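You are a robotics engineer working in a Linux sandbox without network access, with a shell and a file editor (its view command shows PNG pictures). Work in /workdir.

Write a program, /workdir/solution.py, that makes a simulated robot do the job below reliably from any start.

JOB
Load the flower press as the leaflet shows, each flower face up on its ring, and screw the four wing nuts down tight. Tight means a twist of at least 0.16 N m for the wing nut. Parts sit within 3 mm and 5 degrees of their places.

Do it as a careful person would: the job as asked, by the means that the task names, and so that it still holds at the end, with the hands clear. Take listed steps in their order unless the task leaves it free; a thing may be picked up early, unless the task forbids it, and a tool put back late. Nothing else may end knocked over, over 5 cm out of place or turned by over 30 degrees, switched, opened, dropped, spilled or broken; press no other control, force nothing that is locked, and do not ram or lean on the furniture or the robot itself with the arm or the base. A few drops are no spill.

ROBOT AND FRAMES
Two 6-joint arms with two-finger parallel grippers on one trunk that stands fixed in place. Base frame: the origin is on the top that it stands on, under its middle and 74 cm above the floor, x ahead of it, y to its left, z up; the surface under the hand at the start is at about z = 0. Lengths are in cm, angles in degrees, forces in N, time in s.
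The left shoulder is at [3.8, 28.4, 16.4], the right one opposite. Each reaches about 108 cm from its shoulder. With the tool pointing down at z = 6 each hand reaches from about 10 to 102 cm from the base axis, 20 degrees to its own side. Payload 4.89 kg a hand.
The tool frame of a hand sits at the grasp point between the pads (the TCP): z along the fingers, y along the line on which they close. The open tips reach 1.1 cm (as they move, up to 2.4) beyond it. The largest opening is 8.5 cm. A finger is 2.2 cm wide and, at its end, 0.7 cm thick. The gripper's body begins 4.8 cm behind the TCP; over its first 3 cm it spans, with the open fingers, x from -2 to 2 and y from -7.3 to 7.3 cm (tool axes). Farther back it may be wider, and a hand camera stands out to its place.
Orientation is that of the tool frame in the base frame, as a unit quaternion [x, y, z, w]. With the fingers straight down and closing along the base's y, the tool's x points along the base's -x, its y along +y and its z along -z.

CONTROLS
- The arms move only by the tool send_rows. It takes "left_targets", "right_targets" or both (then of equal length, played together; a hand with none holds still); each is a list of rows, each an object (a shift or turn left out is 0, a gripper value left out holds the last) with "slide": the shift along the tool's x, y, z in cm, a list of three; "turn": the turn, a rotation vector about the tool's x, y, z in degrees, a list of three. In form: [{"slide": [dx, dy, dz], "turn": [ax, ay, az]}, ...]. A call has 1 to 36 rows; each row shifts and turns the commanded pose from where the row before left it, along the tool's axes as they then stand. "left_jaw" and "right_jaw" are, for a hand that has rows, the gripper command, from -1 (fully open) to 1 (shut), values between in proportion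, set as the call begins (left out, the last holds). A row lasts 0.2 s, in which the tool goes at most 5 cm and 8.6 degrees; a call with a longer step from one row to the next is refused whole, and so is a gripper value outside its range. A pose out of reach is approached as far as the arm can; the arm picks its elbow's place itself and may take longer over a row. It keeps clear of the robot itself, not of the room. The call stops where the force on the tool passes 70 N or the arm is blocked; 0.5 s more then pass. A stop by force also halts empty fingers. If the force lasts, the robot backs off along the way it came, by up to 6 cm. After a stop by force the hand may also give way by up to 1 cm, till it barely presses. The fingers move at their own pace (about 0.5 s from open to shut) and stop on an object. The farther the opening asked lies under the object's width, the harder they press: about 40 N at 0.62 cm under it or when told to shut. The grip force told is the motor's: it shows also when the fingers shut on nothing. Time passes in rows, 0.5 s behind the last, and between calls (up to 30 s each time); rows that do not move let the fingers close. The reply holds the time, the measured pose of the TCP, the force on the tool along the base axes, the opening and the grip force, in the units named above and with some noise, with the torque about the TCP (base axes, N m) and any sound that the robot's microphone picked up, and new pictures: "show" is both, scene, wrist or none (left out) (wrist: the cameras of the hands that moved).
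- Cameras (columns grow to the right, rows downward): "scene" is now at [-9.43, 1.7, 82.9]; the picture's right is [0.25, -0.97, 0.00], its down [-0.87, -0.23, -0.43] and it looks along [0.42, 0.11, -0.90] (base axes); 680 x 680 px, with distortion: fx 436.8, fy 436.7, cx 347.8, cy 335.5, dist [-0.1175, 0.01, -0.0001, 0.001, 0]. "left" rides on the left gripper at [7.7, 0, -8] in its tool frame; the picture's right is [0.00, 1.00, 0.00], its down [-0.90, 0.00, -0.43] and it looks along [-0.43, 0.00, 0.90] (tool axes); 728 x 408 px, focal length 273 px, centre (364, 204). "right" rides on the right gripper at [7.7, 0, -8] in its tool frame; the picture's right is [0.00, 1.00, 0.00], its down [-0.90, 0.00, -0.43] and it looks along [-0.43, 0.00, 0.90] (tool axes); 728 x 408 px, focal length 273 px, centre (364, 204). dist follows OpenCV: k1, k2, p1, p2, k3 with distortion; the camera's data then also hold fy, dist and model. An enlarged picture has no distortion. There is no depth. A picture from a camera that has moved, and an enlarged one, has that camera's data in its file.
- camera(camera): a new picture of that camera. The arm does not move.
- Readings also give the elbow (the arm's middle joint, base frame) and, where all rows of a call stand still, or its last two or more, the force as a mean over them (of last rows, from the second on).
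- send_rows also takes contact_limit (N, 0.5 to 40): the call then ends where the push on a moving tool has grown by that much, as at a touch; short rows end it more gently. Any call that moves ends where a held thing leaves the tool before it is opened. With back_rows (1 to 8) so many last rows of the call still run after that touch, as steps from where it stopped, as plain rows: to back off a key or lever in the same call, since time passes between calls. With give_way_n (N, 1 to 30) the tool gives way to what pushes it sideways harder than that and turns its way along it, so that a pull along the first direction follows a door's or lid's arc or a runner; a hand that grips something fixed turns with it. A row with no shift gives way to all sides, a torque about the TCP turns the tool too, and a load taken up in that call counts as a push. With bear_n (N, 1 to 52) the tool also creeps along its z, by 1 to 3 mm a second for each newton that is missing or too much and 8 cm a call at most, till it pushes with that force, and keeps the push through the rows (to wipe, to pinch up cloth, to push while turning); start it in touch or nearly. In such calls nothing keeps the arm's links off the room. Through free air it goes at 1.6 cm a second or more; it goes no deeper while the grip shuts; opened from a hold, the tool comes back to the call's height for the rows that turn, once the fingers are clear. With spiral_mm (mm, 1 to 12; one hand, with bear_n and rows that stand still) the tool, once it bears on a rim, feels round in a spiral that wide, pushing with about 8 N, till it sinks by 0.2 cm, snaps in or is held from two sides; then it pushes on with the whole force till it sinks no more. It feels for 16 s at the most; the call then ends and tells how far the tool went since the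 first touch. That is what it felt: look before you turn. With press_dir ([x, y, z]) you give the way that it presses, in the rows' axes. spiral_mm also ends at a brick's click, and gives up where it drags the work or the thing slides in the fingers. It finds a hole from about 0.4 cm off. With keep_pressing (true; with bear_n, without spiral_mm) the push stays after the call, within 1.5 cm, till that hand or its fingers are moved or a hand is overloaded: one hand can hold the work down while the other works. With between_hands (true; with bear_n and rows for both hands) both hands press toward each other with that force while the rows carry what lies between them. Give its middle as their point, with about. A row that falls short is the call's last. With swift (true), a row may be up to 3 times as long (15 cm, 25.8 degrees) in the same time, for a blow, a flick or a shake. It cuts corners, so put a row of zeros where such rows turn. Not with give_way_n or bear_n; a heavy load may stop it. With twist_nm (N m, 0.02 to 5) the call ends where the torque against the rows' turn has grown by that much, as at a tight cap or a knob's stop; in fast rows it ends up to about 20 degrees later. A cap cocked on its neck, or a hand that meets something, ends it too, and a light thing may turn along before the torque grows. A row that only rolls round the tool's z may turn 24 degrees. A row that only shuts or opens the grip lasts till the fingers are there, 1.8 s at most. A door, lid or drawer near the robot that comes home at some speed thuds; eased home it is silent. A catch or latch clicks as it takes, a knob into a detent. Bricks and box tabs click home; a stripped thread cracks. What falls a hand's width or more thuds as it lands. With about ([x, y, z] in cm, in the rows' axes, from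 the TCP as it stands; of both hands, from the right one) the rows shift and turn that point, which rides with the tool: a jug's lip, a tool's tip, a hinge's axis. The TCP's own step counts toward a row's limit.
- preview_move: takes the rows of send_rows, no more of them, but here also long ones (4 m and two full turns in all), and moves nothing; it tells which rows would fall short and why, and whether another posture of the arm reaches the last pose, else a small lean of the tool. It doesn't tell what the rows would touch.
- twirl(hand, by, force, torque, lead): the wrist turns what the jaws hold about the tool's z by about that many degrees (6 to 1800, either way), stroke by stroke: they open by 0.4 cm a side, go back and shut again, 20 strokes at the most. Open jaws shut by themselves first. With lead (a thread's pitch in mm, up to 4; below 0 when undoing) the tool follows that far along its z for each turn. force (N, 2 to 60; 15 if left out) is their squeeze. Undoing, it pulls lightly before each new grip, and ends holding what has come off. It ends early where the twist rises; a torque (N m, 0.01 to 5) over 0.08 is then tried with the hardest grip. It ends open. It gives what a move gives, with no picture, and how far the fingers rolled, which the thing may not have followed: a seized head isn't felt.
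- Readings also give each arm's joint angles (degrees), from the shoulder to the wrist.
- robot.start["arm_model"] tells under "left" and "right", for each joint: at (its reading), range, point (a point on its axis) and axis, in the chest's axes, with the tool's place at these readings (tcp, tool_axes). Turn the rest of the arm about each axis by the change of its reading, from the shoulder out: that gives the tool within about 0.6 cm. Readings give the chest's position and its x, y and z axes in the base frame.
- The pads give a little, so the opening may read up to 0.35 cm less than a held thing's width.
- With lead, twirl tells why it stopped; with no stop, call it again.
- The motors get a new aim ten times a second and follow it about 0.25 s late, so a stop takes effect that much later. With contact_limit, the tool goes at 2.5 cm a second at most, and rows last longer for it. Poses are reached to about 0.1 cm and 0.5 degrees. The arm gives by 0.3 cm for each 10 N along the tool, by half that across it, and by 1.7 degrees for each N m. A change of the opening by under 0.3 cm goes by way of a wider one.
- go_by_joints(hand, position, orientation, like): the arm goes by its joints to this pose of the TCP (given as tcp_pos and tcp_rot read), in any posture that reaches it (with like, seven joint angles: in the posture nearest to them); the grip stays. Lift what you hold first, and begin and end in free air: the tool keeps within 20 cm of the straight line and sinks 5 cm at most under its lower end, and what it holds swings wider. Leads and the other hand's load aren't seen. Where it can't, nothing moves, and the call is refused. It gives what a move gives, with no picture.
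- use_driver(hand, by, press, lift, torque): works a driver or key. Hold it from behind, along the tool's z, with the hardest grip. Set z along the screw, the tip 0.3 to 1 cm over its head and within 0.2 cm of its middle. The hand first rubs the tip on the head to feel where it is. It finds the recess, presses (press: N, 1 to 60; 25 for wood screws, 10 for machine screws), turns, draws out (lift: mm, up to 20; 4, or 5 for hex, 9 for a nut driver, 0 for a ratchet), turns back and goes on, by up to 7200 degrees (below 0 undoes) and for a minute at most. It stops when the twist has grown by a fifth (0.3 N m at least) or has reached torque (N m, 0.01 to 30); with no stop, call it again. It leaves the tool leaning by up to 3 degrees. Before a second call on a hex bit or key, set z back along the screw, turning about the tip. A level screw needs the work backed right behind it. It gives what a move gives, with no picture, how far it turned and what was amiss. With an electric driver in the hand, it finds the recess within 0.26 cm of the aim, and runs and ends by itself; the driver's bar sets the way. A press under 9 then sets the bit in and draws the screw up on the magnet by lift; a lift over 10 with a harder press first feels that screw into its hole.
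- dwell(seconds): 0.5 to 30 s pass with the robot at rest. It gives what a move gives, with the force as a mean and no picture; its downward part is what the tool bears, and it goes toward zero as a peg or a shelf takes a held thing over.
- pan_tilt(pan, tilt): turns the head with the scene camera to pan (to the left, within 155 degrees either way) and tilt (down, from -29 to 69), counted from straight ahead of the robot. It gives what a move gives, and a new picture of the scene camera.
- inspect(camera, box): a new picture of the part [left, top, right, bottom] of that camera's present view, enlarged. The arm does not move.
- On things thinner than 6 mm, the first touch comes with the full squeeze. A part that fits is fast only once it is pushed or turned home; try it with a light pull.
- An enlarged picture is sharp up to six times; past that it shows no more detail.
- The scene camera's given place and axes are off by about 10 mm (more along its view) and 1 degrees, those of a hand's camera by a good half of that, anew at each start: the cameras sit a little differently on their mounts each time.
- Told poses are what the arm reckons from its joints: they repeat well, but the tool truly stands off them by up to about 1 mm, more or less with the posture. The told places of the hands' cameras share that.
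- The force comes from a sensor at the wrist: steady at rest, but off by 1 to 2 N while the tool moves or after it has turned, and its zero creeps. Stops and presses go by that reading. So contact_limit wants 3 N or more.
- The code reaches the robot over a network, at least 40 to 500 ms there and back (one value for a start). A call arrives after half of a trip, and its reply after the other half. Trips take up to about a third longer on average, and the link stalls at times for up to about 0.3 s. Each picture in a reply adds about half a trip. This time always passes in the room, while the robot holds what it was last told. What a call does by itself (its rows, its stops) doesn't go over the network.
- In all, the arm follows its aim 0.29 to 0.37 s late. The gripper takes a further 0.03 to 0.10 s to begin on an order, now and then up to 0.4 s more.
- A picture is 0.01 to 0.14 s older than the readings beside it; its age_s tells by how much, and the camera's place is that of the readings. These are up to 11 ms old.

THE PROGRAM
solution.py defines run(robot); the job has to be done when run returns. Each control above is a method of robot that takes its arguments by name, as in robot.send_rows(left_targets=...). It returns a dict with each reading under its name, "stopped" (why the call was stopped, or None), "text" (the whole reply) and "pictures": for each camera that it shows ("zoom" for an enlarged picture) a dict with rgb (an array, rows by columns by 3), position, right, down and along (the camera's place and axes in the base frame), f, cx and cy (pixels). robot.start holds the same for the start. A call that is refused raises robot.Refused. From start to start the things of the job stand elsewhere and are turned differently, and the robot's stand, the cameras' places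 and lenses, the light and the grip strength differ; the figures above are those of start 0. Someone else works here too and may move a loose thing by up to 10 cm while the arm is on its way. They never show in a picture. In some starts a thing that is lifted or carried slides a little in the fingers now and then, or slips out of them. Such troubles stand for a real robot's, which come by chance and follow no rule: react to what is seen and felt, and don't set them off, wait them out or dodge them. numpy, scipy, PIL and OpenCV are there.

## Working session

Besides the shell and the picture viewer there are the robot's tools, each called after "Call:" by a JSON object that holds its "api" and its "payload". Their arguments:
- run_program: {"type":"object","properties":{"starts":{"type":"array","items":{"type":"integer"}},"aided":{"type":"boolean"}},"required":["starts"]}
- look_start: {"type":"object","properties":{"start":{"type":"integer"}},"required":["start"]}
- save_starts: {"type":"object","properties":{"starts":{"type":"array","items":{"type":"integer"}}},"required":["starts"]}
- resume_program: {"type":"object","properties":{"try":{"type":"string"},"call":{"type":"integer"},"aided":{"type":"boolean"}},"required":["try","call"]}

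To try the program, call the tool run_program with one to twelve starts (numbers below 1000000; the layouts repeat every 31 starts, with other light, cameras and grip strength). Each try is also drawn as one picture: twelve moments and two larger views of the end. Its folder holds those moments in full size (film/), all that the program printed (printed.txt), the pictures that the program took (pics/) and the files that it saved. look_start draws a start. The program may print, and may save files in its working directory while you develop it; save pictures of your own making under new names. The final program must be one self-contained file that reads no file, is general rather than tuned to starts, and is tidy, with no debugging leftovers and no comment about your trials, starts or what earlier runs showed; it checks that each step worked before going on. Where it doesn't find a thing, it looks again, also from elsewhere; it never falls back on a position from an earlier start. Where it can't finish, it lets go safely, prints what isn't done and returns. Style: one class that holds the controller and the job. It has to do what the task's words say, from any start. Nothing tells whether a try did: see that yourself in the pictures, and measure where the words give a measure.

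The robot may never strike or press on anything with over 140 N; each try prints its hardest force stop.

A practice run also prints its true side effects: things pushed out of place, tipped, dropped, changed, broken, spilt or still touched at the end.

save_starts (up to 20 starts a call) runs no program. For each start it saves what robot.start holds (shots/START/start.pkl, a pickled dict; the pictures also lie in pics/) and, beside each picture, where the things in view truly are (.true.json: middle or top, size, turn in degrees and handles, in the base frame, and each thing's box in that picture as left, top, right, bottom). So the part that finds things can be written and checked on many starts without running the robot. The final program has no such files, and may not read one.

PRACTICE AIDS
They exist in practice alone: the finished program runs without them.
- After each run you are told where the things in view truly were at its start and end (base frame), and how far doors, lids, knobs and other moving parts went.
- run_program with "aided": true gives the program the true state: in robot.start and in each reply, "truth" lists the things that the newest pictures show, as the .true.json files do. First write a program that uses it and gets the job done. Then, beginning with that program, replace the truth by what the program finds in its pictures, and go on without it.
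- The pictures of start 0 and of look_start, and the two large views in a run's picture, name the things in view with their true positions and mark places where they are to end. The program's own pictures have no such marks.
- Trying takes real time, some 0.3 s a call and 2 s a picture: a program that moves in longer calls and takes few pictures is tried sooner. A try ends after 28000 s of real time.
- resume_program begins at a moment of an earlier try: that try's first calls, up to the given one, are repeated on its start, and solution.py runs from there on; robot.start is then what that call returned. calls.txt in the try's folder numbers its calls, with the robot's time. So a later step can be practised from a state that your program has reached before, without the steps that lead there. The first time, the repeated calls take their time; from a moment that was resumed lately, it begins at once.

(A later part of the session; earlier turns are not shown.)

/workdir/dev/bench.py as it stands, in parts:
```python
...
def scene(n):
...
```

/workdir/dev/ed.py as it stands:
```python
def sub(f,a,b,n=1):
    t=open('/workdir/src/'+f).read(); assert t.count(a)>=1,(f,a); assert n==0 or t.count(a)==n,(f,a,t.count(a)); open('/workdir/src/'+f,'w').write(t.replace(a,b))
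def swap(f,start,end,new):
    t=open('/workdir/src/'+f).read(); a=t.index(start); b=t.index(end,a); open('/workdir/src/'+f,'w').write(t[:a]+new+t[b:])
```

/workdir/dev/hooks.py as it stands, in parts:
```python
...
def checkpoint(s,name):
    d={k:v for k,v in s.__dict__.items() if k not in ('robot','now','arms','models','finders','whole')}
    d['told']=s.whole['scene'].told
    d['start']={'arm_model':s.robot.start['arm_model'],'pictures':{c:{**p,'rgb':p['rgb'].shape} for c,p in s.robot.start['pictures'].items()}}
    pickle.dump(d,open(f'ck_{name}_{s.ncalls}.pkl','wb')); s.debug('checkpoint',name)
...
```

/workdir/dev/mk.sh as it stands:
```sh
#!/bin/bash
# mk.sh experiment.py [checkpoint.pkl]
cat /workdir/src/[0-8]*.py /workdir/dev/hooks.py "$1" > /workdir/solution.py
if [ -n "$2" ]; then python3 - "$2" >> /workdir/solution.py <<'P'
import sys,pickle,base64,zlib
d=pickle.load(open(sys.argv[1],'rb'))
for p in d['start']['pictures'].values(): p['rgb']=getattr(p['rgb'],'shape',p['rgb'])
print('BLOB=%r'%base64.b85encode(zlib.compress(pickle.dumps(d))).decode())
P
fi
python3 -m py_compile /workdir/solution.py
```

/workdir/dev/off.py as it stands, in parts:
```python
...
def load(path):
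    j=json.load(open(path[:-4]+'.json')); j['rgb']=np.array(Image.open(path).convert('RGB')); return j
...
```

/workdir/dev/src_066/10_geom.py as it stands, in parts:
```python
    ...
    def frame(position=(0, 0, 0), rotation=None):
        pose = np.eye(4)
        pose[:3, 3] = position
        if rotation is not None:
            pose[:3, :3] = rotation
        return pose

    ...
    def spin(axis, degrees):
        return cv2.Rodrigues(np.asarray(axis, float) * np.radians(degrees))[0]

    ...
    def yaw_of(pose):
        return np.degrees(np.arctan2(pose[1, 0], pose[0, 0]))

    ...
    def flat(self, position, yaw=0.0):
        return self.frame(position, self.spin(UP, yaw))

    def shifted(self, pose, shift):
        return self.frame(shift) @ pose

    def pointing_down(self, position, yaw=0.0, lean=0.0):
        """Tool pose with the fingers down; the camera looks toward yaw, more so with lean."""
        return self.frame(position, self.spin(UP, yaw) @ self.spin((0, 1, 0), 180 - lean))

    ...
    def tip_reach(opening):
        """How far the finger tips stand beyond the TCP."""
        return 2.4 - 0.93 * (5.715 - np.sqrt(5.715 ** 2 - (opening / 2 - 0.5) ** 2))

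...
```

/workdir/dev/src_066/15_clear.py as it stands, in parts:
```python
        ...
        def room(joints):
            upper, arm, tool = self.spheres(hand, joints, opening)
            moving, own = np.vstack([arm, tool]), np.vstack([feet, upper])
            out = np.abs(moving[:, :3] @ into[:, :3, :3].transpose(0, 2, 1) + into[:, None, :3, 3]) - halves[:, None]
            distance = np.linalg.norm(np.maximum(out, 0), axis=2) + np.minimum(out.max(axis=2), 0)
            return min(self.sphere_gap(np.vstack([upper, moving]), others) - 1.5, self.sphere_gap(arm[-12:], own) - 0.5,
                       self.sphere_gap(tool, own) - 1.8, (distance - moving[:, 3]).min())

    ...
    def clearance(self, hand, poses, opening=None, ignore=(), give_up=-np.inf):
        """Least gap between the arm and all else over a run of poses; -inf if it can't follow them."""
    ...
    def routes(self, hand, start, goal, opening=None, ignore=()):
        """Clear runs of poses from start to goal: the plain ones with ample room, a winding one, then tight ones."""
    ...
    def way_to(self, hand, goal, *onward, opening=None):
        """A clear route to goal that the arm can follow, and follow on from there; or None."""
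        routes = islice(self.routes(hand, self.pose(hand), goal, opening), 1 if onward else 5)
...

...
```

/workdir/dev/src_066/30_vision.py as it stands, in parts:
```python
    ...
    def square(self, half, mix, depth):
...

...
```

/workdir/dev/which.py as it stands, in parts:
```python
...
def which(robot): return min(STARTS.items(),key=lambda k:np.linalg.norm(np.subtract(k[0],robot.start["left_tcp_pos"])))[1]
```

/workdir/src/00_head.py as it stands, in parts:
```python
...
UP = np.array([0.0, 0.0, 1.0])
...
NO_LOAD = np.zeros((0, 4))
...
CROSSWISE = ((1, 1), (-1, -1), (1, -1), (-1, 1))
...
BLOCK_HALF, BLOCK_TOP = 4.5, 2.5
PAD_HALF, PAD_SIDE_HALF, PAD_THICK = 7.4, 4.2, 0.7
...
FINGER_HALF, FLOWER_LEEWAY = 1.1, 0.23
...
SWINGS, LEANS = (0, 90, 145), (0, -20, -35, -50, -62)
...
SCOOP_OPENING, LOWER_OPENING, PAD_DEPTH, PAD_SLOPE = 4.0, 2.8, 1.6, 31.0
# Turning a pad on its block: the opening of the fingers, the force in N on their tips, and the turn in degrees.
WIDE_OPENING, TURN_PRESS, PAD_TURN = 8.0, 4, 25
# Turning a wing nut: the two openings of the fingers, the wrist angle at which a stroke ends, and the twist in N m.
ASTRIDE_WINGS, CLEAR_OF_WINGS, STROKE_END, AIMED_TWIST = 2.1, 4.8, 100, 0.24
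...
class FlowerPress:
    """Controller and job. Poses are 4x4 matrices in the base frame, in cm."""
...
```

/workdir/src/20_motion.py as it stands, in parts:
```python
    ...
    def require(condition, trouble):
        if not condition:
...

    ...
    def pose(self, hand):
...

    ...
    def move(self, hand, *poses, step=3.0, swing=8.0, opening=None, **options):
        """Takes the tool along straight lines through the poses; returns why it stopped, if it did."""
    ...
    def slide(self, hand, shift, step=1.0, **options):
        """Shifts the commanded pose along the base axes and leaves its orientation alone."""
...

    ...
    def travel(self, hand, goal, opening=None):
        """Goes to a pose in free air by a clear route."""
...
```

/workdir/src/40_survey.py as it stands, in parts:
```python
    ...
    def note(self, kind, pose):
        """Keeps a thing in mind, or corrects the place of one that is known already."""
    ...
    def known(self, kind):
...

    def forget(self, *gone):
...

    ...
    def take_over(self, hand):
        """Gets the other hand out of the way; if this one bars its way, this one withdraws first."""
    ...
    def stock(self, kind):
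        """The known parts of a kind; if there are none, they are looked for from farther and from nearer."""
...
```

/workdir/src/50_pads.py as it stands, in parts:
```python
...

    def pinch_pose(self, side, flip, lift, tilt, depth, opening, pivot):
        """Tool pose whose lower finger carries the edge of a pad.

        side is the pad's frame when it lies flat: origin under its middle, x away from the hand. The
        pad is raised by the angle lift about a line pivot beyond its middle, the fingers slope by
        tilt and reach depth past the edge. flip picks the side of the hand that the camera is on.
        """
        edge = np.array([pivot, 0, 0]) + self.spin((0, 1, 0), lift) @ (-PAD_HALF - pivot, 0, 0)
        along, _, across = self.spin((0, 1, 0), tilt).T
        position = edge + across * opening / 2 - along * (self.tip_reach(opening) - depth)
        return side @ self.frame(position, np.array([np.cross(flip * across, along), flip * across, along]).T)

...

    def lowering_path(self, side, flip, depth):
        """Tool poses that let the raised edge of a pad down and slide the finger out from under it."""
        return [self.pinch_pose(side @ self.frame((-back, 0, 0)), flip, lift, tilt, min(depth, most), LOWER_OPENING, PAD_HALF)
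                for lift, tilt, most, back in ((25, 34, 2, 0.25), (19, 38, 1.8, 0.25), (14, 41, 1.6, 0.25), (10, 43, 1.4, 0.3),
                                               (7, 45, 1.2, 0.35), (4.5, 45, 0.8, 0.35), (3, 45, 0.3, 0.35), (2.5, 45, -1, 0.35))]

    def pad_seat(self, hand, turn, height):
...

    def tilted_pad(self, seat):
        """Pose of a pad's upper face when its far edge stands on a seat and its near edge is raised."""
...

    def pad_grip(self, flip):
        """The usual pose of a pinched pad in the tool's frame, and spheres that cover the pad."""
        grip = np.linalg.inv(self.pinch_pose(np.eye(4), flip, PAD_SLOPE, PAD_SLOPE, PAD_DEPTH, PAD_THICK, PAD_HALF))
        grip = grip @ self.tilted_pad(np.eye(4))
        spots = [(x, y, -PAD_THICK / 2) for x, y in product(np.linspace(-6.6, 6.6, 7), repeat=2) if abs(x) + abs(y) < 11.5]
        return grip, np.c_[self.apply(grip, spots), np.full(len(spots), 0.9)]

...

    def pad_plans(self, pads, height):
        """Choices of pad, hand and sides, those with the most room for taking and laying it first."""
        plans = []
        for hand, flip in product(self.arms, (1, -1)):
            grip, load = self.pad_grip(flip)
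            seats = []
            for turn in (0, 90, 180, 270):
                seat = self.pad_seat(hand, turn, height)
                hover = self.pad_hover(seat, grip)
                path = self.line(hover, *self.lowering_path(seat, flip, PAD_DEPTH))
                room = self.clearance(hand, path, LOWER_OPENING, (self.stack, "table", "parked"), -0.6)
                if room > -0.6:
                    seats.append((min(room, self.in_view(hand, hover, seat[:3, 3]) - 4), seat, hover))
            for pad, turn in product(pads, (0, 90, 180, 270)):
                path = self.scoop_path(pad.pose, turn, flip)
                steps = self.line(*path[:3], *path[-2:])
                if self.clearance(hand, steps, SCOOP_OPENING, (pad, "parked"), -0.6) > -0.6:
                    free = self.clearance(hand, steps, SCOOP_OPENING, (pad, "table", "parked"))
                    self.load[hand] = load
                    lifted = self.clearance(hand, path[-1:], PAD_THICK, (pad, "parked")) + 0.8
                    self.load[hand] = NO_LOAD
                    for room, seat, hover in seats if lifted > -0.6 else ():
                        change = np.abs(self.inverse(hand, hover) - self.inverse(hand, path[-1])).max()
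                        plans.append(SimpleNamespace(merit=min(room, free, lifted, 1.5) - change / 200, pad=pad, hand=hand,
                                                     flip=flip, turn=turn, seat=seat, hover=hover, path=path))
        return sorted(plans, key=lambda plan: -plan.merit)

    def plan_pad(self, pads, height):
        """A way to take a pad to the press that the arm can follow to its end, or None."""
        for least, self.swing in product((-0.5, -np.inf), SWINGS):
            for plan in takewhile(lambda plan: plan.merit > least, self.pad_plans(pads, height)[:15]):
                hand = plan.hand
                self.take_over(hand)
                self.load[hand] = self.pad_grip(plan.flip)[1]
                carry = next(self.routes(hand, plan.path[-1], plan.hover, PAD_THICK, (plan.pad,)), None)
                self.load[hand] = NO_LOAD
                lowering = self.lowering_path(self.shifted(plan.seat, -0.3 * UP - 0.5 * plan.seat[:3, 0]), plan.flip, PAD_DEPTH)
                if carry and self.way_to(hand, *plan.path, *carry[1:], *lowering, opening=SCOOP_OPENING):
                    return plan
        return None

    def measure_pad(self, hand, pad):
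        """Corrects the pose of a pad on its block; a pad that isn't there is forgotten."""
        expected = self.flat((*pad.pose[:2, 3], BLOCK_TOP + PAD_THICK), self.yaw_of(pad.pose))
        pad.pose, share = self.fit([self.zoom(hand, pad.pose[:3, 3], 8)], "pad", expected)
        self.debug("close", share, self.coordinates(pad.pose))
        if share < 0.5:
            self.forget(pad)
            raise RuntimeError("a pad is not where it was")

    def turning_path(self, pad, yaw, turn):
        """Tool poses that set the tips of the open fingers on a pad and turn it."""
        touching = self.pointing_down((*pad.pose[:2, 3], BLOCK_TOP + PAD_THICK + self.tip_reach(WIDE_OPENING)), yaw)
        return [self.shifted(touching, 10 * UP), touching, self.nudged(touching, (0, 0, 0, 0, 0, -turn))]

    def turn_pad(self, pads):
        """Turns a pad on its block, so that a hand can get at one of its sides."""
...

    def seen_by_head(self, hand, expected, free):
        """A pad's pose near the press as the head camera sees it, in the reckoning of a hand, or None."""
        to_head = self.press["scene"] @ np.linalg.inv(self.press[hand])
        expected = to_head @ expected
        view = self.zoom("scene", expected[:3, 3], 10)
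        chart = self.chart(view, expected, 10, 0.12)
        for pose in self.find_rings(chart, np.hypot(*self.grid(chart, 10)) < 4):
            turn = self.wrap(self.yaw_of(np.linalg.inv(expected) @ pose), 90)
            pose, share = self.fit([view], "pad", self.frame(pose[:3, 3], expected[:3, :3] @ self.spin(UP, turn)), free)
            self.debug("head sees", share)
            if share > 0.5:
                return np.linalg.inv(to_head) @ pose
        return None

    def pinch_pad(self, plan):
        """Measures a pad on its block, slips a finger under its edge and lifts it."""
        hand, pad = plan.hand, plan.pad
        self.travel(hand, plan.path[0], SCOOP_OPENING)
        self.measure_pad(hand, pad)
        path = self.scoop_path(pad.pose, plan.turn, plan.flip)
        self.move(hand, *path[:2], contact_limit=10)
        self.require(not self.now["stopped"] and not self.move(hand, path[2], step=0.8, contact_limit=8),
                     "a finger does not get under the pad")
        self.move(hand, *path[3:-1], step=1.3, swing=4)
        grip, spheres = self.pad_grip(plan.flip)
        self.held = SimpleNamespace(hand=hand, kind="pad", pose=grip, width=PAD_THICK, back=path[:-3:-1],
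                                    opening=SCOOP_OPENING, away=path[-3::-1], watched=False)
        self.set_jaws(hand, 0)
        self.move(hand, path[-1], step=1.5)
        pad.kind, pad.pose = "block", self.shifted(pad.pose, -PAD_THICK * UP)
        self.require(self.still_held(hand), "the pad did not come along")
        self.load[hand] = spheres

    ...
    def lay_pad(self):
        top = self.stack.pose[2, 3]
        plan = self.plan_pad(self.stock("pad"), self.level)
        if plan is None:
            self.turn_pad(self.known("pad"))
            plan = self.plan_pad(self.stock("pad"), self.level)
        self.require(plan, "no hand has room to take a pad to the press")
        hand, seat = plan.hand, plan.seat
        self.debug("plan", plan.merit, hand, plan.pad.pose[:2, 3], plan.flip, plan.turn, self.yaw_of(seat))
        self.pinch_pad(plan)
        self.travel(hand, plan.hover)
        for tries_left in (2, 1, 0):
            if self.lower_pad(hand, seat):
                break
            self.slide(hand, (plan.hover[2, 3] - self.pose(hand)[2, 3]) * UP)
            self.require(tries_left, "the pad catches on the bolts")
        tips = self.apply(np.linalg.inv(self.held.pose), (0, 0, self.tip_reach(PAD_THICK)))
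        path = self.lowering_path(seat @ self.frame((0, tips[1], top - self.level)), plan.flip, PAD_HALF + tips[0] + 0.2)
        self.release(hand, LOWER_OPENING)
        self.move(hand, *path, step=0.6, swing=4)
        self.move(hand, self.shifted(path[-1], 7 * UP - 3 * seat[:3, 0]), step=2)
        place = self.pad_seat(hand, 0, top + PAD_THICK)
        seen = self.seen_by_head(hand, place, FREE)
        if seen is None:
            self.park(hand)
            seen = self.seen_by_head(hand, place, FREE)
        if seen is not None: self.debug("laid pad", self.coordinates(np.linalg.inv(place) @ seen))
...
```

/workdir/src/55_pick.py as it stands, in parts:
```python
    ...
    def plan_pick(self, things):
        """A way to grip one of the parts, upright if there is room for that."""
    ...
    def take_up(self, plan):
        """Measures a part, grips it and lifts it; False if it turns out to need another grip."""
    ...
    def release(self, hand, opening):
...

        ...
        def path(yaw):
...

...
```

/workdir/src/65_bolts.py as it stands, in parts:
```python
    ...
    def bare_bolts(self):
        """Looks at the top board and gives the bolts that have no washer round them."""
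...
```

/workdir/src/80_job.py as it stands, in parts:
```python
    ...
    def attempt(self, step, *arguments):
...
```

```bash
cd /workdir && cp -r src dev/src_068 && cat dev/ed.py && cat > /tmp/ed1.py <<'EOF'
exec(open('dev/ed.py').read())
f='src/50_pads.py'
swap(f,'    def pinch_pose(','    def lowering_path(','''    def pinch_pose(self, side, flip, lift, tilt, depth, opening, pivot, skew=0):
        """Tool pose whose lower finger carries the edge of a pad.

        side is the pad's frame when it lies flat: origin under its middle, x away from the hand. The
        pad is raised by the angle lift about a line pivot beyond its middle, the fingers slope by
        tilt and reach depth past the edge, which they cross skew degrees off square. flip picks the
        side of the hand that the camera is on.
        """
        edge = np.array([pivot, 0, 0]) + self.spin((0, 1, 0), lift) @ (-PAD_HALF - pivot, 0, 0)
        along, _, across = (self.spin((0, 1, 0), lift) @ self.spin(UP, skew) @ self.spin((0, 1, 0), tilt - lift)).T
        position = edge + across * opening / 2 - along * (self.tip_reach(opening) - depth)
        return side @ self.frame(position, np.array([np.cross(flip * across, along), flip * across, along]).T)

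    def scoop_path(self, pad, turn, flip, skew):
        """Tool poses that bring a finger under a pad's overhanging edge and raise that edge."""
        side = self.flat((*pad[:2, 3], BLOCK_TOP), self.yaw_of(pad) + turn)
        under = self.pinch_pose(side, flip, -1.5, 45, 2.0, SCOOP_OPENING, BLOCK_HALF, skew)
        outside = self.shifted(under, -(2.7 + abs(skew) / 50) * side[:3, 0])
        raised = [self.pinch_pose(side, flip, lift, tilt, depth, SCOOP_OPENING, BLOCK_HALF, skew)
                  for lift, tilt, depth in ((2, 43, 2.2), (8, 40, 2.5), (16, 35, 2.9))]
        pinched = self.pinch_pose(side, flip, PAD_SLOPE, PAD_SLOPE, 3.3, PAD_THICK, BLOCK_HALF, skew)
        return [self.shifted(outside, 5 * UP), outside, under, *raised, pinched, self.shifted(pinched, 4 * UP - side[:3, 0])]

''')
sub(f,'''    def pad_grip(self, flip):''','''    def pad_grip(self, flip, skew):''')
sub(f,'''        grip = np.linalg.inv(self.pinch_pose(np.eye(4), flip, PAD_SLOPE, PAD_SLOPE, PAD_DEPTH, PAD_THICK, PAD_HALF))
        grip = grip @ self.tilted_pad(np.eye(4))
''','''        tool = self.pinch_pose(np.eye(4), flip, PAD_SLOPE, PAD_SLOPE, PAD_DEPTH, PAD_THICK, PAD_HALF, skew)
        grip = np.linalg.inv(tool) @ self.tilted_pad(np.eye(4))
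''')
sub(f,'def pad_plans(self, pads, height):','def pad_plans(self, pads, skew):')
sub(f,'grip, load = self.pad_grip(flip)','grip, load = self.pad_grip(flip, skew)')
sub(f,'seat = self.pad_seat(hand, turn, height)\n                hover','seat = self.pad_seat(hand, turn, self.level)\n                hover')
sub(f,'path = self.scoop_path(pad.pose, turn, flip)','path = self.scoop_path(pad.pose, turn, flip, skew)')
sub(f,'flip=flip, turn=turn, seat=seat, hover=hover, path=path))','flip=flip, turn=turn, skew=skew, seat=seat, hover=hover, path=path))')
swap(f,'    def plan_pad(','    def measure_pad(','''    def plan_pad(self, pads):
        """A way to take a pad to the press that the arm can follow to its end, square to an edge if there is room."""
        for skew, least, self.swing in product(PAD_SKEWS, (-0.5, -np.inf), SWINGS):
            for plan in takewhile(lambda plan: plan.merit > least, self.pad_plans(pads, skew)[:15]):
                hand = plan.hand
                self.take_over(hand)
                self.load[hand] = self.pad_grip(plan.flip, skew)[1]
                carry = next(self.routes(hand, plan.path[-1], plan.hover, PAD_THICK, (plan.pad,)), None)
                self.load[hand] = NO_LOAD
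                lowering = self.lowering_path(self.shifted(plan.seat, -0.3 * UP - 0.5 * plan.seat[:3, 0]), plan.flip, PAD_DEPTH)
                if carry and self.way_to(hand, *plan.path, *carry[1:], *lowering, opening=SCOOP_OPENING):
                    return plan
        raise RuntimeError("no hand has room to take a pad to the press")

''')
swap(f,'    def turning_path(','    def seen_by_head(','')
sub(f,'path = self.scoop_path(pad.pose, plan.turn, plan.flip)','path = self.scoop_path(pad.pose, plan.turn, plan.flip, plan.skew)')
sub(f,'grip, spheres = self.pad_grip(plan.flip)','grip, spheres = self.pad_grip(plan.flip, plan.skew)')
sub(f,'''        plan = self.plan_pad(self.stock("pad"), self.level)
        if plan is None:
            self.turn_pad(self.known("pad"))
            plan = self.plan_pad(self.stock("pad"), self.level)
        self.require(plan, "no hand has room to take a pad to the press")
''','''        plan = self.plan_pad(self.stock("pad"))
''')
sub(f,'plan.flip, plan.turn, self.yaw_of(seat))','plan.flip, plan.turn, self.yaw_of(seat), "skew", plan.skew)')
h='src/00_head.py'
sub(h,'''# Turning a pad on its block: the opening of the fingers, the force in N on their tips, and the turn in degrees.
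WIDE_OPENING, TURN_PRESS, PAD_TURN = 8.0, 4, 25
''','''# How far off square the fingers may cross a pad's edge.
PAD_SKEWS = (0, 20, -20, 32, -32)
''')
EOF
python3 /tmp/ed1.py && grep -n "pad_plans\|plan_pad\|WIDE_OPENING\|pad_grip" src/*.py && cat dev/bench.py
```

```text
def sub(f,a,b,n=1):
    t=open('/workdir/src/'+f).read(); assert t.count(a)>=1,(f,a); assert n==0 or t.count(a)==n,(f,a,t.count(a)); open('/workdir/src/'+f,'w').write(t.replace(a,b))
def swap(f,start,end,new):
    t=open('/workdir/src/'+f).read(); a=t.index(start); b=t.index(end,a); open('/workdir/src/'+f,'w').write(t[:a]+new+t[b:])Traceback (most recent call last):
  File "/tmp/ed1.py", line 3, in <module>
    swap(f,'    def pinch_pose(','    def lowering_path(','''    def pinch_pose(self, side, flip, lift, tilt, depth, opening, pivot, skew=0):
    ~~~~^^^^^^^^^^^^^^^^^^^^^^^^^^^^^^^^^^^^^^^^^^^^^^^^^^^^^^^^^^^^^^^^^^^^^^^^^^^^^^^^^^^^^^^^^^^^^^^^^^^^^^^^^^^^^^^^^^^^^^^^^^^^^^^^^^^^^
            """Tool pose whose lower finger carries the edge of a pad.
            ^^^^^^^^^^^^^^^^^^^^^^^^^^^^^^^^^^^^^^^^^^^^^^^^^^^^^^^^^^
    ...<20 lines>...
    
    
    ''')
    ^^^^
  File "<string>", line 4, in swap
FileNotFoundError: [Errno 2] No such file or directory: '/workdir/src/src/50_pads.py'
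```

```bash
cd /workdir && sed -i "s#'src/50_pads.py'#'50_pads.py'#; s#'src/00_head.py'#'00_head.py'#" /tmp/ed1.py && python3 /tmp/ed1.py && grep -n "pad_plans\|plan_pad\|WIDE_OPENING\|pad_grip" src/*.py && cat dev/bench.py
```

```text
src/50_pads.py:39:    def pad_grip(self, flip, skew):
src/50_pads.py:50:    def pad_plans(self, pads, skew):
src/50_pads.py:54:            grip, load = self.pad_grip(flip, skew)
src/50_pads.py:77:    def plan_pad(self, pads):
src/50_pads.py:80:            for plan in takewhile(lambda plan: plan.merit > least, self.pad_plans(pads, skew)[:15]):
src/50_pads.py:83:                self.load[hand] = self.pad_grip(plan.flip, skew)[1]
src/50_pads.py:124:        grip, spheres = self.pad_grip(plan.flip, plan.skew)
src/50_pads.py:151:        plan = self.plan_pad(self.stock("pad"))
exec(open('/workdir/dev/off.py').read())
KIND={'blotter pad':'pad','daisy head':'daisy','gerbera head':'gerbera','press top board':'board','washer':'washer','wing nut':'nut'}
def scene(n):
    s=FlowerPress(Fake(n)); view=s.whole['scene']
    b=s.find_bases(view)
    base=s.on_level(b[0],BASE_TOP,view) if b else None
    if base is None:
        return None
    base=s.flat(base[:3,3],s.wrap(s.yaw_of(base),90))
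    s.stack,s.bolts=s.note('stack',base),s.note('bolts',base)
    s.press={'left':base,'right':base,'scene':base}
    for p in s.find_pots(view): s.note('pot',p)
    for p in s.find_leaflets(view):
        s.note('leaflet',p); s.note('wall',s.flat(s.apply(p,(LEAFLET_LENGTH,0,0))))
    for t in things(n):
        k=KIND.get(t['name'])
        if k:
            z={'pad':3.2,'daisy':2.3,'gerbera':2.3,'board':3.7,'washer':2.0}.get(k) or t['foot_top_z'][0]+1
            s.note(k,s.flat((*t['centre'][:2],z),t['yaw']))
            if k=='washer': s.rail=0
    parked(s)
    s.in_reach=lambda h,p:True
    def travel(h,g,o=None): put(s,h,g)
    s.travel=travel
    return s
def why(self,hand,poses,opening,ignore):
    other=OTHER[hand]; posture=self.inverse(other,self.parking(other))
    others=np.vstack(self.spheres(other,posture,8.5))
    feet=np.array([(*arm.points[0][:2], z, 6.5) for arm in self.arms.values() for z in range(1, 18, 4)])
    mast = np.vstack([np.linspace((0, 0, 10, 2.2), (-14, 0, 80, 2.2), 24), (0, 0, 1, 5.5), (0, 0, 9, 5), (-7, 0, 10, 3)])
    mast[:, :3] = self.apply(self.flat(ORIGIN, self.now["head pan, tilt"][0]), mast[:, :3])
    names=[t.kind for t in self.things if not any(t is o for o in ignore) for _ in BOXES[t.kind]]+['table']
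    into,halves=self.boxes(ignore); best=(99,'')
    for i,pose in enumerate(poses):
        j=self.inverse(hand,pose)
        if j is None: return (-99,f'ik@{i}')
        upper,arm,tool=self.spheres(hand,j,opening); moving=np.vstack([arm,tool])
        c=[(self.sphere_gap(np.vstack([upper,moving]),others)-1.5,'other'),(self.sphere_gap(np.vstack([upper,moving]),mast)-1.5,'mast'),(self.sphere_gap(arm[-12:],np.vstack([feet,upper]))-.5,'wrist-self'),(self.sphere_gap(tool,np.vstack([feet,upper]))-1.8,'tool-self')]
        out=np.abs(moving[:, :3] @ into[:, :3, :3].transpose(0, 2, 1) + into[:, None, :3, 3]) - halves[:, None]
        d=np.linalg.norm(np.maximum(out, 0), axis=2) + np.minimum(out.max(axis=2), 0)-moving[:,3]
        b,k=np.unravel_index(d.argmin(),d.shape); c.append((d.min(),f'{names[b]}/{k-len(arm)}'))
        m=min(c); best=min(best,(round(float(m[0]),1),m[1]+f'@{i}/{len(poses)}'))
    return best
```

```bash
cd /workdir && cat src/60_board.py src/65_bolts.py
```

```text
    # ----------------------------------------------------------- top board

    def overhangs_press(self, board, margin):
        """Whether the top board, at a pose, comes within a margin of the place of the pads."""
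        x, y, _ = np.abs(self.apply(np.linalg.inv(self.bolts.pose) @ board, self.square(BOARD_HALF, None, 0).points)).T
        return ((np.maximum(x, y) < PAD_HALF + margin) & (x + y < PAD_HALF + PAD_SIDE_HALF + 1.4 * margin)).any()

    def clear_press(self):
        """Moves the top board back on its block if it lies in the way of the pads."""
        for board in self.known("board"):
            if self.overhangs_press(board.pose, 0.5) and self.take_up(self.plan_pick([board])):
                self.set_aside()

    def lay_board(self):
        hand = self.pick("board")
        seat = self.pad_seat(hand, 0, self.level + BOARD_THICK)
        square = self.yaw_of(seat) + self.yaw_of(self.pose(hand)) + 180 - self.yaw_of(self.pose(hand) @ self.held.pose)
        load, self.load[hand] = self.load[hand], NO_LOAD
        seat = seat @ self.flat(ORIGIN, self.best_yaw(hand, "board", seat, square + np.arange(0, 360, 90)) - square)
        self.load[hand], rise = load, BOLT_TOP - self.level
        hiding_base = self.shifted(seat, (rise + 2) * UP) @ np.linalg.inv(self.held.pose) @ self.frame((2, 0, 0))
        for offset in ((0, 0, 0), (0, 0, 0), (0.15, 0, 0), (-0.15, 0, 0), (0, 0.15, 0), (0, -0.15, 0), None):
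            self.travel(hand, hiding_base)
            self.require(offset and self.still_held(hand), "the top board does not go over the bolts")
            goal = self.shifted(seat, (rise + 0.4) * UP + offset) @ np.linalg.inv(self.held.pose)
            self.move(hand, self.shifted(goal, UP), goal, step=0.7, swing=2)
            self.settle(hand, goal[:3, 3], 0.05, 4)
            short = rise + 0.4
            for push in (7, 12):
                if short > 0.4:
                    self.slide(hand, -(short + 0.3) * UP, step=0.15, contact_limit=push)
                    short = (self.pose(hand) @ self.held.pose)[2, 3] - seat[2, 3]
                    self.debug("board short", short)
            if short <= 0.4:
                break
            self.slide(hand, (rise + 1 - short) * UP)
        self.release(hand, GRIPS["board"].width + 1.5)
        self.slide(hand, 7 * UP, step=2)
        self.level += BOARD_THICK
        self.stack.pose = self.shifted(self.stack.pose, BOARD_THICK * UP)
        self.note("lid", self.stack.pose)

    # ---------------------------------------------------- washers and nuts

    def on_bolt(self, hand, corner, height):
        return self.apply(self.press[hand], (*np.multiply(corner, BOLT_OFFSET), height - BASE_TOP))

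    def thread_on(self, hand, corner, depth):
        """Measures a bolt's tip and slips the held washer or nut over it, far enough to stay and at most by depth."""
        kind, grip = self.held.kind, GRIPS[self.held.kind]
        tip = self.on_bolt(hand, corner, BOLT_TOP)
        place = self.flat(tip + grip.face * UP)
        yaw = self.best_yaw(hand, kind, self.shifted(place, 3 * UP), self.heading(hand, tip) + np.arange(0, 360, 45), True)
        self.travel(hand, self.way_in(kind, place, yaw)[0])
        seen, share = self.find_flat_ring(self.zoom(hand, tip, 1.2), self.flat(tip), 0, BOLT_TIP_RADIUS, 0.35)
        self.debug("tip", share, seen[:3, 3] - tip)
        tip = seen[:3, 3] if share > 0.35 else tip
        self.move(hand, self.shifted(self.grip_pose(kind, place, yaw), 2 * UP), step=1.0 if self.by_the_tips() else 3.0)
        if not self.by_the_tips():
            self.set_jaws(hand, self.held.asked - 0.35)
        for offset in ((0, 0, 0), (0, 0, 0), (-0.13, 0, 0), (0.13, 0, 0), (0, 0.13, 0), (0, -0.13, 0)):
            self.require(self.still_held(hand), f"the {kind} has slipped out")
            self.require((self.pose(hand) @ self.held.pose)[2, 2] > np.cos(np.radians(9)), f"the {kind} has tipped in the fingers")
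            touching = BOLT_TOP + grip.face + self.held.pose[2, 3]
            self.hold_over(hand, tip + self.pose(hand)[:3, :3] @ offset, touching + 0.45)
            self.slide(hand, -(depth + 0.45) * UP, step=0.12, contact_limit=4)
            reached = touching - self.pose(hand)[2, 3]
            if TIP_TAPER < reached < 0.5:
                self.debug("pushing again", reached)
                self.slide(hand, (reached - depth) * UP, step=0.08, contact_limit=5)
                reached = touching - self.pose(hand)[2, 3]
            self.debug("threaded", kind, reached)
            if reached > 0.45:
                self.release(hand, grip.width + 0.8)
                self.slide(hand, 4 * UP, step=2)
                return
            self.shift_along_sight(2, self.held.pose[2, 3] + max(TIP_TAPER - reached, 0))
            self.slide(hand, 1.0 * UP)
        raise RuntimeError(f"the {kind} does not go over its bolt")

    def bare_bolts(self):
        """Looks at the top board and gives the bolts that have no washer round them."""
        view = self.view_of_stack()
        places = {corner: self.on_bolt(self.busy, corner, self.level + WASHER_THICK) for corner in CROSSWISE}
        charts = {corner: self.chart(view, self.flat(place), 0.9, 0.05) for corner, place in places.items()}
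        self.debug("bolts", [(chart.wood | chart.brown | chart.yellow).mean().round(2) for chart in charts.values()])
        self.note_strays(view, "washer", places.values(), 1.2)
        return [corner for corner, chart in charts.items() if (chart.wood | chart.brown | chart.yellow).mean() > 0.35]

    def lay_washer(self, corner):
        hand = self.pick("washer")
        below = max(self.tip_reach(GRIPS["washer"].width) - self.held.pose[2, 3] - WASHER_THICK, 0)
        self.thread_on(hand, corner, max(BOLT_TOP - self.level - below - 0.15, 0.6))

    def bolts_without_nuts(self):
        """Looks at the top board and gives the bolts that have no nut on them."""
        view = self.view_of_stack()
        self.forget(*self.known("fitted nut"))
        places = {corner: self.on_bolt(self.busy, corner, BOLT_TOP) for corner in CROSSWISE}
        bare = []
        for corner, place in places.items():
            chart = self.chart(view, self.flat(place), 0.8, 0.05)
            self.debug("brass", chart.yellow.mean())
            if chart.yellow.mean() > 0.25:
                self.note("fitted nut", self.flat(place))
            else:
                bare.append(corner)
        self.note_strays(view, "nut", places.values(), 1.5)
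        return bare

    def lay_nut(self, corner):
        self.thread_on(self.pick("nut"), corner, 1.0)

    def straddle(self, hand, nut, height):
        """Tool pose with a finger on either side of a nut's wings, and with room for the wrist to turn on."""
        yaw = self.yaw_of(self.pose(hand)) + 180
        winding = self.winding(hand) + yaw - self.yaw_of(nut.pose)
        return self.pointing_down((*nut.pose[:2, 3], height), yaw + self.winding(hand) - self.wrap(winding + 35, 180) + 35)

    def stroke(self, hand, briskly):
        """Turns the wrist to the end of its stroke; True, with the fingers open, if the nut came tight on the way.

        The sensor's zero wanders as the wrist turns, so the twist is taken against a reading with the fingers open.
        """
        if briskly:
            self.roll(hand, STROKE_END - self.winding(hand), 16, twist_nm=0.2)
        twists = [self.now[hand + "_torque"][2]]
        while (winding := self.winding(hand)) < STROKE_END - 4:
            step = 8 if twists[-1] - min(twists[-5:]) < 0.08 and twists[-1] - min(twists) < 0.16 else 3
            stopped = self.roll(hand, step)
            self.require("left the tool" in stopped if stopped else self.winding(hand) > winding + 0.3,
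                         "the hand is stopped while it turns a nut")
            twists.append(self.now[hand + "_torque"][2])
            if twists[-1] - min(twists) >= AIMED_TWIST:
                self.set_jaws(hand, CLEAR_OF_WINGS)
                self.debug("probe", self.winding(hand), np.array(twists[-9:]), self.now[hand + "_torque"][2])
                twists = [self.now[hand + "_torque"][2], twists[-1]]
                if twists[1] - twists[0] >= AIMED_TWIST:
                    return True
                self.set_jaws(hand, ASTRIDE_WINGS)
        return False

    def hand_for_nut(self, place):
        """A hand whose wrist has room to turn both ways over a place; gets the other one out of its way."""
        for self.swing, hand in product(SWINGS, sorted(self.arms, key=lambda hand: hand != self.busy)):
            middle = self.pointing_down(place, self.heading(hand, place))
            joints = self.inverse(hand, middle)
            if joints is None:
                continue
            turns = np.linspace(-STROKE_END - 30, STROKE_END + 10, 9) - self.winding(hand, joints)
            poses = [self.nudged(middle, (0, 0, 0, 0, 0, turn)) for turn in turns]
            if self.clearance(hand, poses, CLEAR_OF_WINGS, (self.stack, self.bolts, "parked", *self.known("fitted nut"))) > 0:
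                self.take_over(hand)
                if self.way_to(hand, self.shifted(poses[0], 4 * UP), *poses):
                    return hand
        raise RuntimeError("no hand has room to turn a nut")

    def screw_down(self, corner):
        """Pushes a nut round by its wings, half a turn at a time, until it is tight on its washer."""
        if corner in self.bolts_without_nuts():
            self.lay_nut(corner)
        seated = self.level + WASHER_THICK + BOSS_HEIGHT
        height = seated + 0.15 + self.tip_reach(ASTRIDE_WINGS)
        hand = self.hand_for_nut(self.on_bolt(self.busy, corner, height))
        nut = SimpleNamespace(kind="nut", pose=self.flat(self.on_bolt(hand, corner, BOLT_TOP + 0.2)))
        yaws = self.heading(hand, nut.pose[:3, 3]) + np.arange(0, 360, 45)
        self.locate(hand, nut, "nut", self.best_yaw(hand, "nut", self.shifted(nut.pose, 3 * UP), yaws, True))
        start = self.straddle(hand, nut, height)
        self.travel(hand, self.shifted(start, 3.5 * UP), ASTRIDE_WINGS)
        self.set_jaws(hand, ASTRIDE_WINGS)
        self.require(not self.move(hand, start, step=0.5, contact_limit=5), "the way to a nut's wings is blocked")
        to_go = nut.pose[2, 3] - seated
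        while True:
            self.settle(hand, start[:3, 3], 0.08, 3)
            if self.stroke(hand, to_go > 0.19):
                break
            self.debug("stroke", to_go, self.winding(hand), self.pose(hand)[:3, 3], self.width(hand), self.now[hand + "_torque"][2])
            to_go -= THREAD_PITCH / 2
            self.require(to_go > -0.4, "a nut turns without getting tight")
            self.set_jaws(hand, CLEAR_OF_WINGS)
            self.require(not self.roll(hand, -2 * STROKE_END), "the hand is stopped while it turns back")
            self.set_jaws(hand, ASTRIDE_WINGS)
        self.slide(hand, 4 * UP, step=2)
        self.require(to_go < 0.3, "a nut is stuck above its washer")
```

```bash
cd /workdir && cat dev/off.py | head -40; cat > /tmp/o.py <<'EOF'
exec(open('dev/bench.py').read())
import time
s=scene(20)
s.forget(*[p for p in s.known('pad') if p.pose[0,3]>18])
for skew in (0,20,-20,32,-32):
  for s.swing in SWINGS:
    t=time.time(); pl=s.pad_plans(s.known('pad'),skew)
    print(skew,s.swing,round(time.time()-t,1),[(round(p.merit,2),p.hand,p.flip,p.turn,round(s.yaw_of(p.seat))) for p in pl[:4]])
p=s.plan_pad(s.known('pad')); print(p.merit,p.hand,p.skew,s.swing)
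EOF
dev/mk.sh dev/full.py; python3 /tmp/o.py
```

```text
import glob,json,pickle,numpy as np
src=''.join(open(f).read() for f in sorted(glob.glob('/workdir/src/[0-8]*.py')))
exec(compile(src,'sol','exec'))
class Fake:
    class Refused(Exception): pass
    def __init__(s,n): s.start=pickle.load(open(f'/workdir/shots/{n}/start.pkl','rb'))
def things(n):
    T={}
    for c in ['scene','left','right']:
        for t in json.load(open(f'/workdir/shots/{n}/pics/000_{c}.true.json'))['things']: T[(t['name'],tuple(t['centre']))]=t
    return list(T.values())
from PIL import Image
def load(path):
    j=json.load(open(path[:-4]+'.json')); j['rgb']=np.array(Image.open(path).convert('RGB')); return j
def replay(run):
    """FlowerPress on a finished run's start pictures."""
    n=int(run.rstrip('/').split('start')[-1]); f=Fake(n if n<16 else 0)
    f.start['pictures']={c:load(f'{run}/pics/000_{c}.png') for c in('scene','left','right')}
    return FlowerPress(f)
np.set_printoptions(precision=2,suppress=True,linewidth=200)
FlowerPress.debug=lambda s,*a: print(*[round(float(x),3) if isinstance(x,(float,np.floating)) else x for x in a])
def from_ck(path):
    d=pickle.load(open(path,'rb')); f=Fake(0); st=d.pop('start'); [p.update(rgb=np.zeros(p['rgb'],np.uint8)) for p in st['pictures'].values() if isinstance(p['rgb'],tuple)]; f.start.update(st); s=FlowerPress(f); s.whole['scene'].told=d.pop('told',None); s.__dict__.update(d); return s

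def put(s,h,pose,w=8.5):
    j=s.inverse(h,pose); a=np.zeros(7); a[s.arms[h].real]=j
    s.now[h+'_joint angles']=a; s.now[h+'_tcp_pos']=pose[:3,3]; s.now[h+'_tcp_rot']=Rotation.from_matrix(pose[:3,:3]).as_quat(); s.now[h+'_width']=w
def parked(s):
    for h in s.arms:
        put(s,h,s.parking(h))
def pic(run,call):
    calls=[int(l.split()[0][1:]) for l in open(f'{run}/text.txt') if l.split()[1] in('inspect','camera','pan_tilt')]
    fs=sorted((f for f in glob.glob(f'{run}/pics/*.png') if '/000_' not in f),key=lambda f:int(f.split('/')[-1].split('_')[0]))
    assert len(fs)==len(calls),(len(fs),len(calls))
    return fs[max(i for i,c in enumerate(calls) if c<=call)]
def pic(run,call):
    calls=[int(l.split()[0][1:]) for l in open(f'{run}/text.txt') if l.split()[1] in('inspect','camera','pan_tilt')]
    fs=sorted((f for f in glob.glob(f'{run}/pics/*.png') if '/000_' not in f),key=lambda f:int(f.split('/')[-1].split('_')[0]))
    fs=fs[len(fs)-len(calls):]
    return fs[max(i for i,c in enumerate(calls) if c<=call)]
0 0 0.2 []
0 90 0.2 []
0 145 0.2 []
20 0 0.2 []
20 90 0.2 []
20 145 0.2 []
-20 0 0.2 []
-20 90 0.2 []
-20 145 0.2 []
32 0 0.2 [(np.float64(0.11), 'left', -1, 180, 180), (np.float64(0.1), 'left', 1, 180, 180), (np.float64(-0.05), 'left', -1, 180, 90), (np.float64(-0.05), 'left', 1, 180, 90)]
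32 90 0.3 [(np.float64(0.11), 'left', -1, 180, 180), (np.float64(0.1), 'left', 1, 180, 180), (np.float64(-0.05), 'left', -1, 180, 90), (np.float64(-0.05), 'left', 1, 180, 90)]
32 145 0.3 [(np.float64(0.11), 'left', -1, 180, 180), (np.float64(0.1), 'left', 1, 180, 180), (np.float64(-0.05), 'left', -1, 180, 90), (np.float64(-0.05), 'left', 1, 180, 90)]
-32 0 0.3 [(np.float64(0.64), 'left', 1, 180, 180), (np.float64(0.43), 'left', 1, 180, -90), (np.float64(-0.03), 'left', 1, 180, 90), (np.float64(-0.03), 'left', -1, 180, 90)]
-32 90 0.3 [(np.float64(1.2), 'right', 1, 0, 180), (np.float64(0.64), 'left', 1, 180, 180), (np.float64(0.43), 'left', 1, 180, -90), (np.float64(-0.03), 'left', 1, 180, 90)]
-32 145 0.3 [(np.float64(1.2), 'right', -1, 0, 180), (np.float64(1.2), 'right', 1, 0, 180), (np.float64(0.64), 'left', 1, 180, 180), (np.float64(0.43), 'left', 1, 180, -90)]
0.10570216247131903 left 32 0
```

```bash
cd /workdir && cat > /tmp/ed2.py <<'EOF'
exec(open('dev/ed.py').read())
f='50_pads.py'
sub(f,'''        under = self.pinch_pose(side, flip, -1.5, 45, 2.0, SCOOP_OPENING, BLOCK_HALF, skew)
        outside = self.shifted(under, -(2.7 + abs(skew) / 50) * side[:3, 0])
        raised = [self.pinch_pose(side, flip, lift, tilt, depth, SCOOP_OPENING, BLOCK_HALF, skew)
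                  for lift, tilt, depth in ((2, 43, 2.2), (8, 40, 2.5), (16, 35, 2.9))]
''','''        corner_ahead = FINGER_HALF * abs(np.tan(np.radians(skew))) * side[:3, 0]
        under, *raised = (self.shifted(self.pinch_pose(side, flip, lift, tilt, depth, SCOOP_OPENING, BLOCK_HALF, skew), -corner_ahead)
                          for lift, tilt, depth in ((-1.5, 45, 2.0), (2, 43, 2.2), (8, 40, 2.5), (16, 35, 2.9)))
        outside = self.shifted(under, -2.7 * side[:3, 0])
''')
sub(f,'def pad_plans(self, pads, skew):','def pad_plans(self, pads, skews):')
sub(f,'for hand, flip in product(self.arms, (1, -1)):','for hand, flip, skew in product(self.arms, (1, -1), skews):')
sub(f,'for skew, least, self.swing in product(PAD_SKEWS,','for skews, least, self.swing in product(PAD_SKEWS,')
sub(f,'self.pad_plans(pads, skew)[:15]','self.pad_plans(pads, skews)[:15]')
sub(f,'self.pad_grip(plan.flip, skew)[1]','self.pad_grip(plan.flip, plan.skew)[1]')
sub(f,'''        path = self.lowering_path(seat @ self.frame((0, tips[1], top - self.level)), plan.flip, PAD_HALF + tips[0] + 0.2)
''','''        depth = PAD_HALF + tips[0]
        crossing = tips[1] - depth * np.tan(np.radians(plan.skew))
        path = self.lowering_path(seat @ self.frame((0, crossing, top - self.level)), plan.flip, depth + 0.2)
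''')
sub('00_head.py','PAD_SKEWS = (0, 20, -20, 32, -32)','PAD_SKEWS = ((0,), (20, -20), (32, -32))')
EOF
python3 /tmp/ed2.py
cat > dev/e81.py <<'EOF'
def run(robot):
    n=which(robot); s=FlowerPress(robot); s.attempt(s.get_ready); checkpoint(s,'s1')
    if n==20:
        s.forget(*[p for p in s.known('pad') if p.pose[0,3]>18]); s.attempt(s.lay_pad); print('pad laid')
    elif n in (17,24,25):
        global PAD_SKEWS
        PAD_SKEWS={17:((32,),(-32,),(0,)),24:((-32,),(32,),(0,)),25:((20,-20),(0,))}[n]
        for k in range(3): s.attempt(s.lay_pad); print('pad laid')
    else:
        s.attempt(s.lay_pad); s.attempt(s.lay_board)
        for k in range(3):
            ws=sorted((w for w in s.stock('washer') if w.pose[2,3]>1.5),key=lambda w:-w.pose[0,3])
            plan=s.plan_pick(ws[:1]); hand=plan.hand; s.take_up(plan)
            free=max(((x,y) for x in range(20,46,2) for y in range(-36,0,2)),key=lambda p:s.clearance(hand,[s.pointing_down((*p,3),0)],3,('table',)))
            goal=s.pointing_down((*free,1.1+s.held.pose[2,3]),0)
            s.travel(hand,s.shifted(goal,4*UP)); s.move(hand,goal,step=0.5,contact_limit=4)
            s.release(hand,3.2); s.slide(hand,5*UP,step=2)
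            others=s.known('washer'); s.forget(*others); s.note('washer',s.flat((*free,0.2)))
            s.attempt(s.lay_washer,CROSSWISE[k]); print('washer laid'); s.things+=others
        print(s.bare_bolts())
EOF
cat dev/which.py dev/e81.py > /tmp/e.py; dev/mk.sh /tmp/e.py; sed -i 's/(0,20,-20,32,-32)/PAD_SKEWS/' /tmp/o.py; python3 /tmp/o.py
```

```text
(0,) 0 0.2 []
(0,) 90 0.2 []
(0,) 145 0.2 []
(20, -20) 0 0.4 []
(20, -20) 90 0.4 []
(20, -20) 145 0.4 []
(32, -32) 0 0.6 [(np.float64(0.64), 'left', 1, 180, 180), (np.float64(0.43), 'left', 1, 180, -90), (np.float64(0.07), 'left', -1, 180, 180), (np.float64(0.07), 'left', 1, 180, 180)]
(32, -32) 90 0.6 [(np.float64(1.2), 'right', 1, 0, 180), (np.float64(0.64), 'left', 1, 180, 180), (np.float64(0.43), 'left', 1, 180, -90), (np.float64(0.07), 'left', -1, 180, 180)]
(32, -32) 145 0.6 [(np.float64(1.2), 'right', -1, 0, 180), (np.float64(1.2), 'right', 1, 0, 180), (np.float64(0.64), 'left', 1, 180, 180), (np.float64(0.43), 'left', 1, 180, -90)]
0.42812579615404833 left -32 0
```

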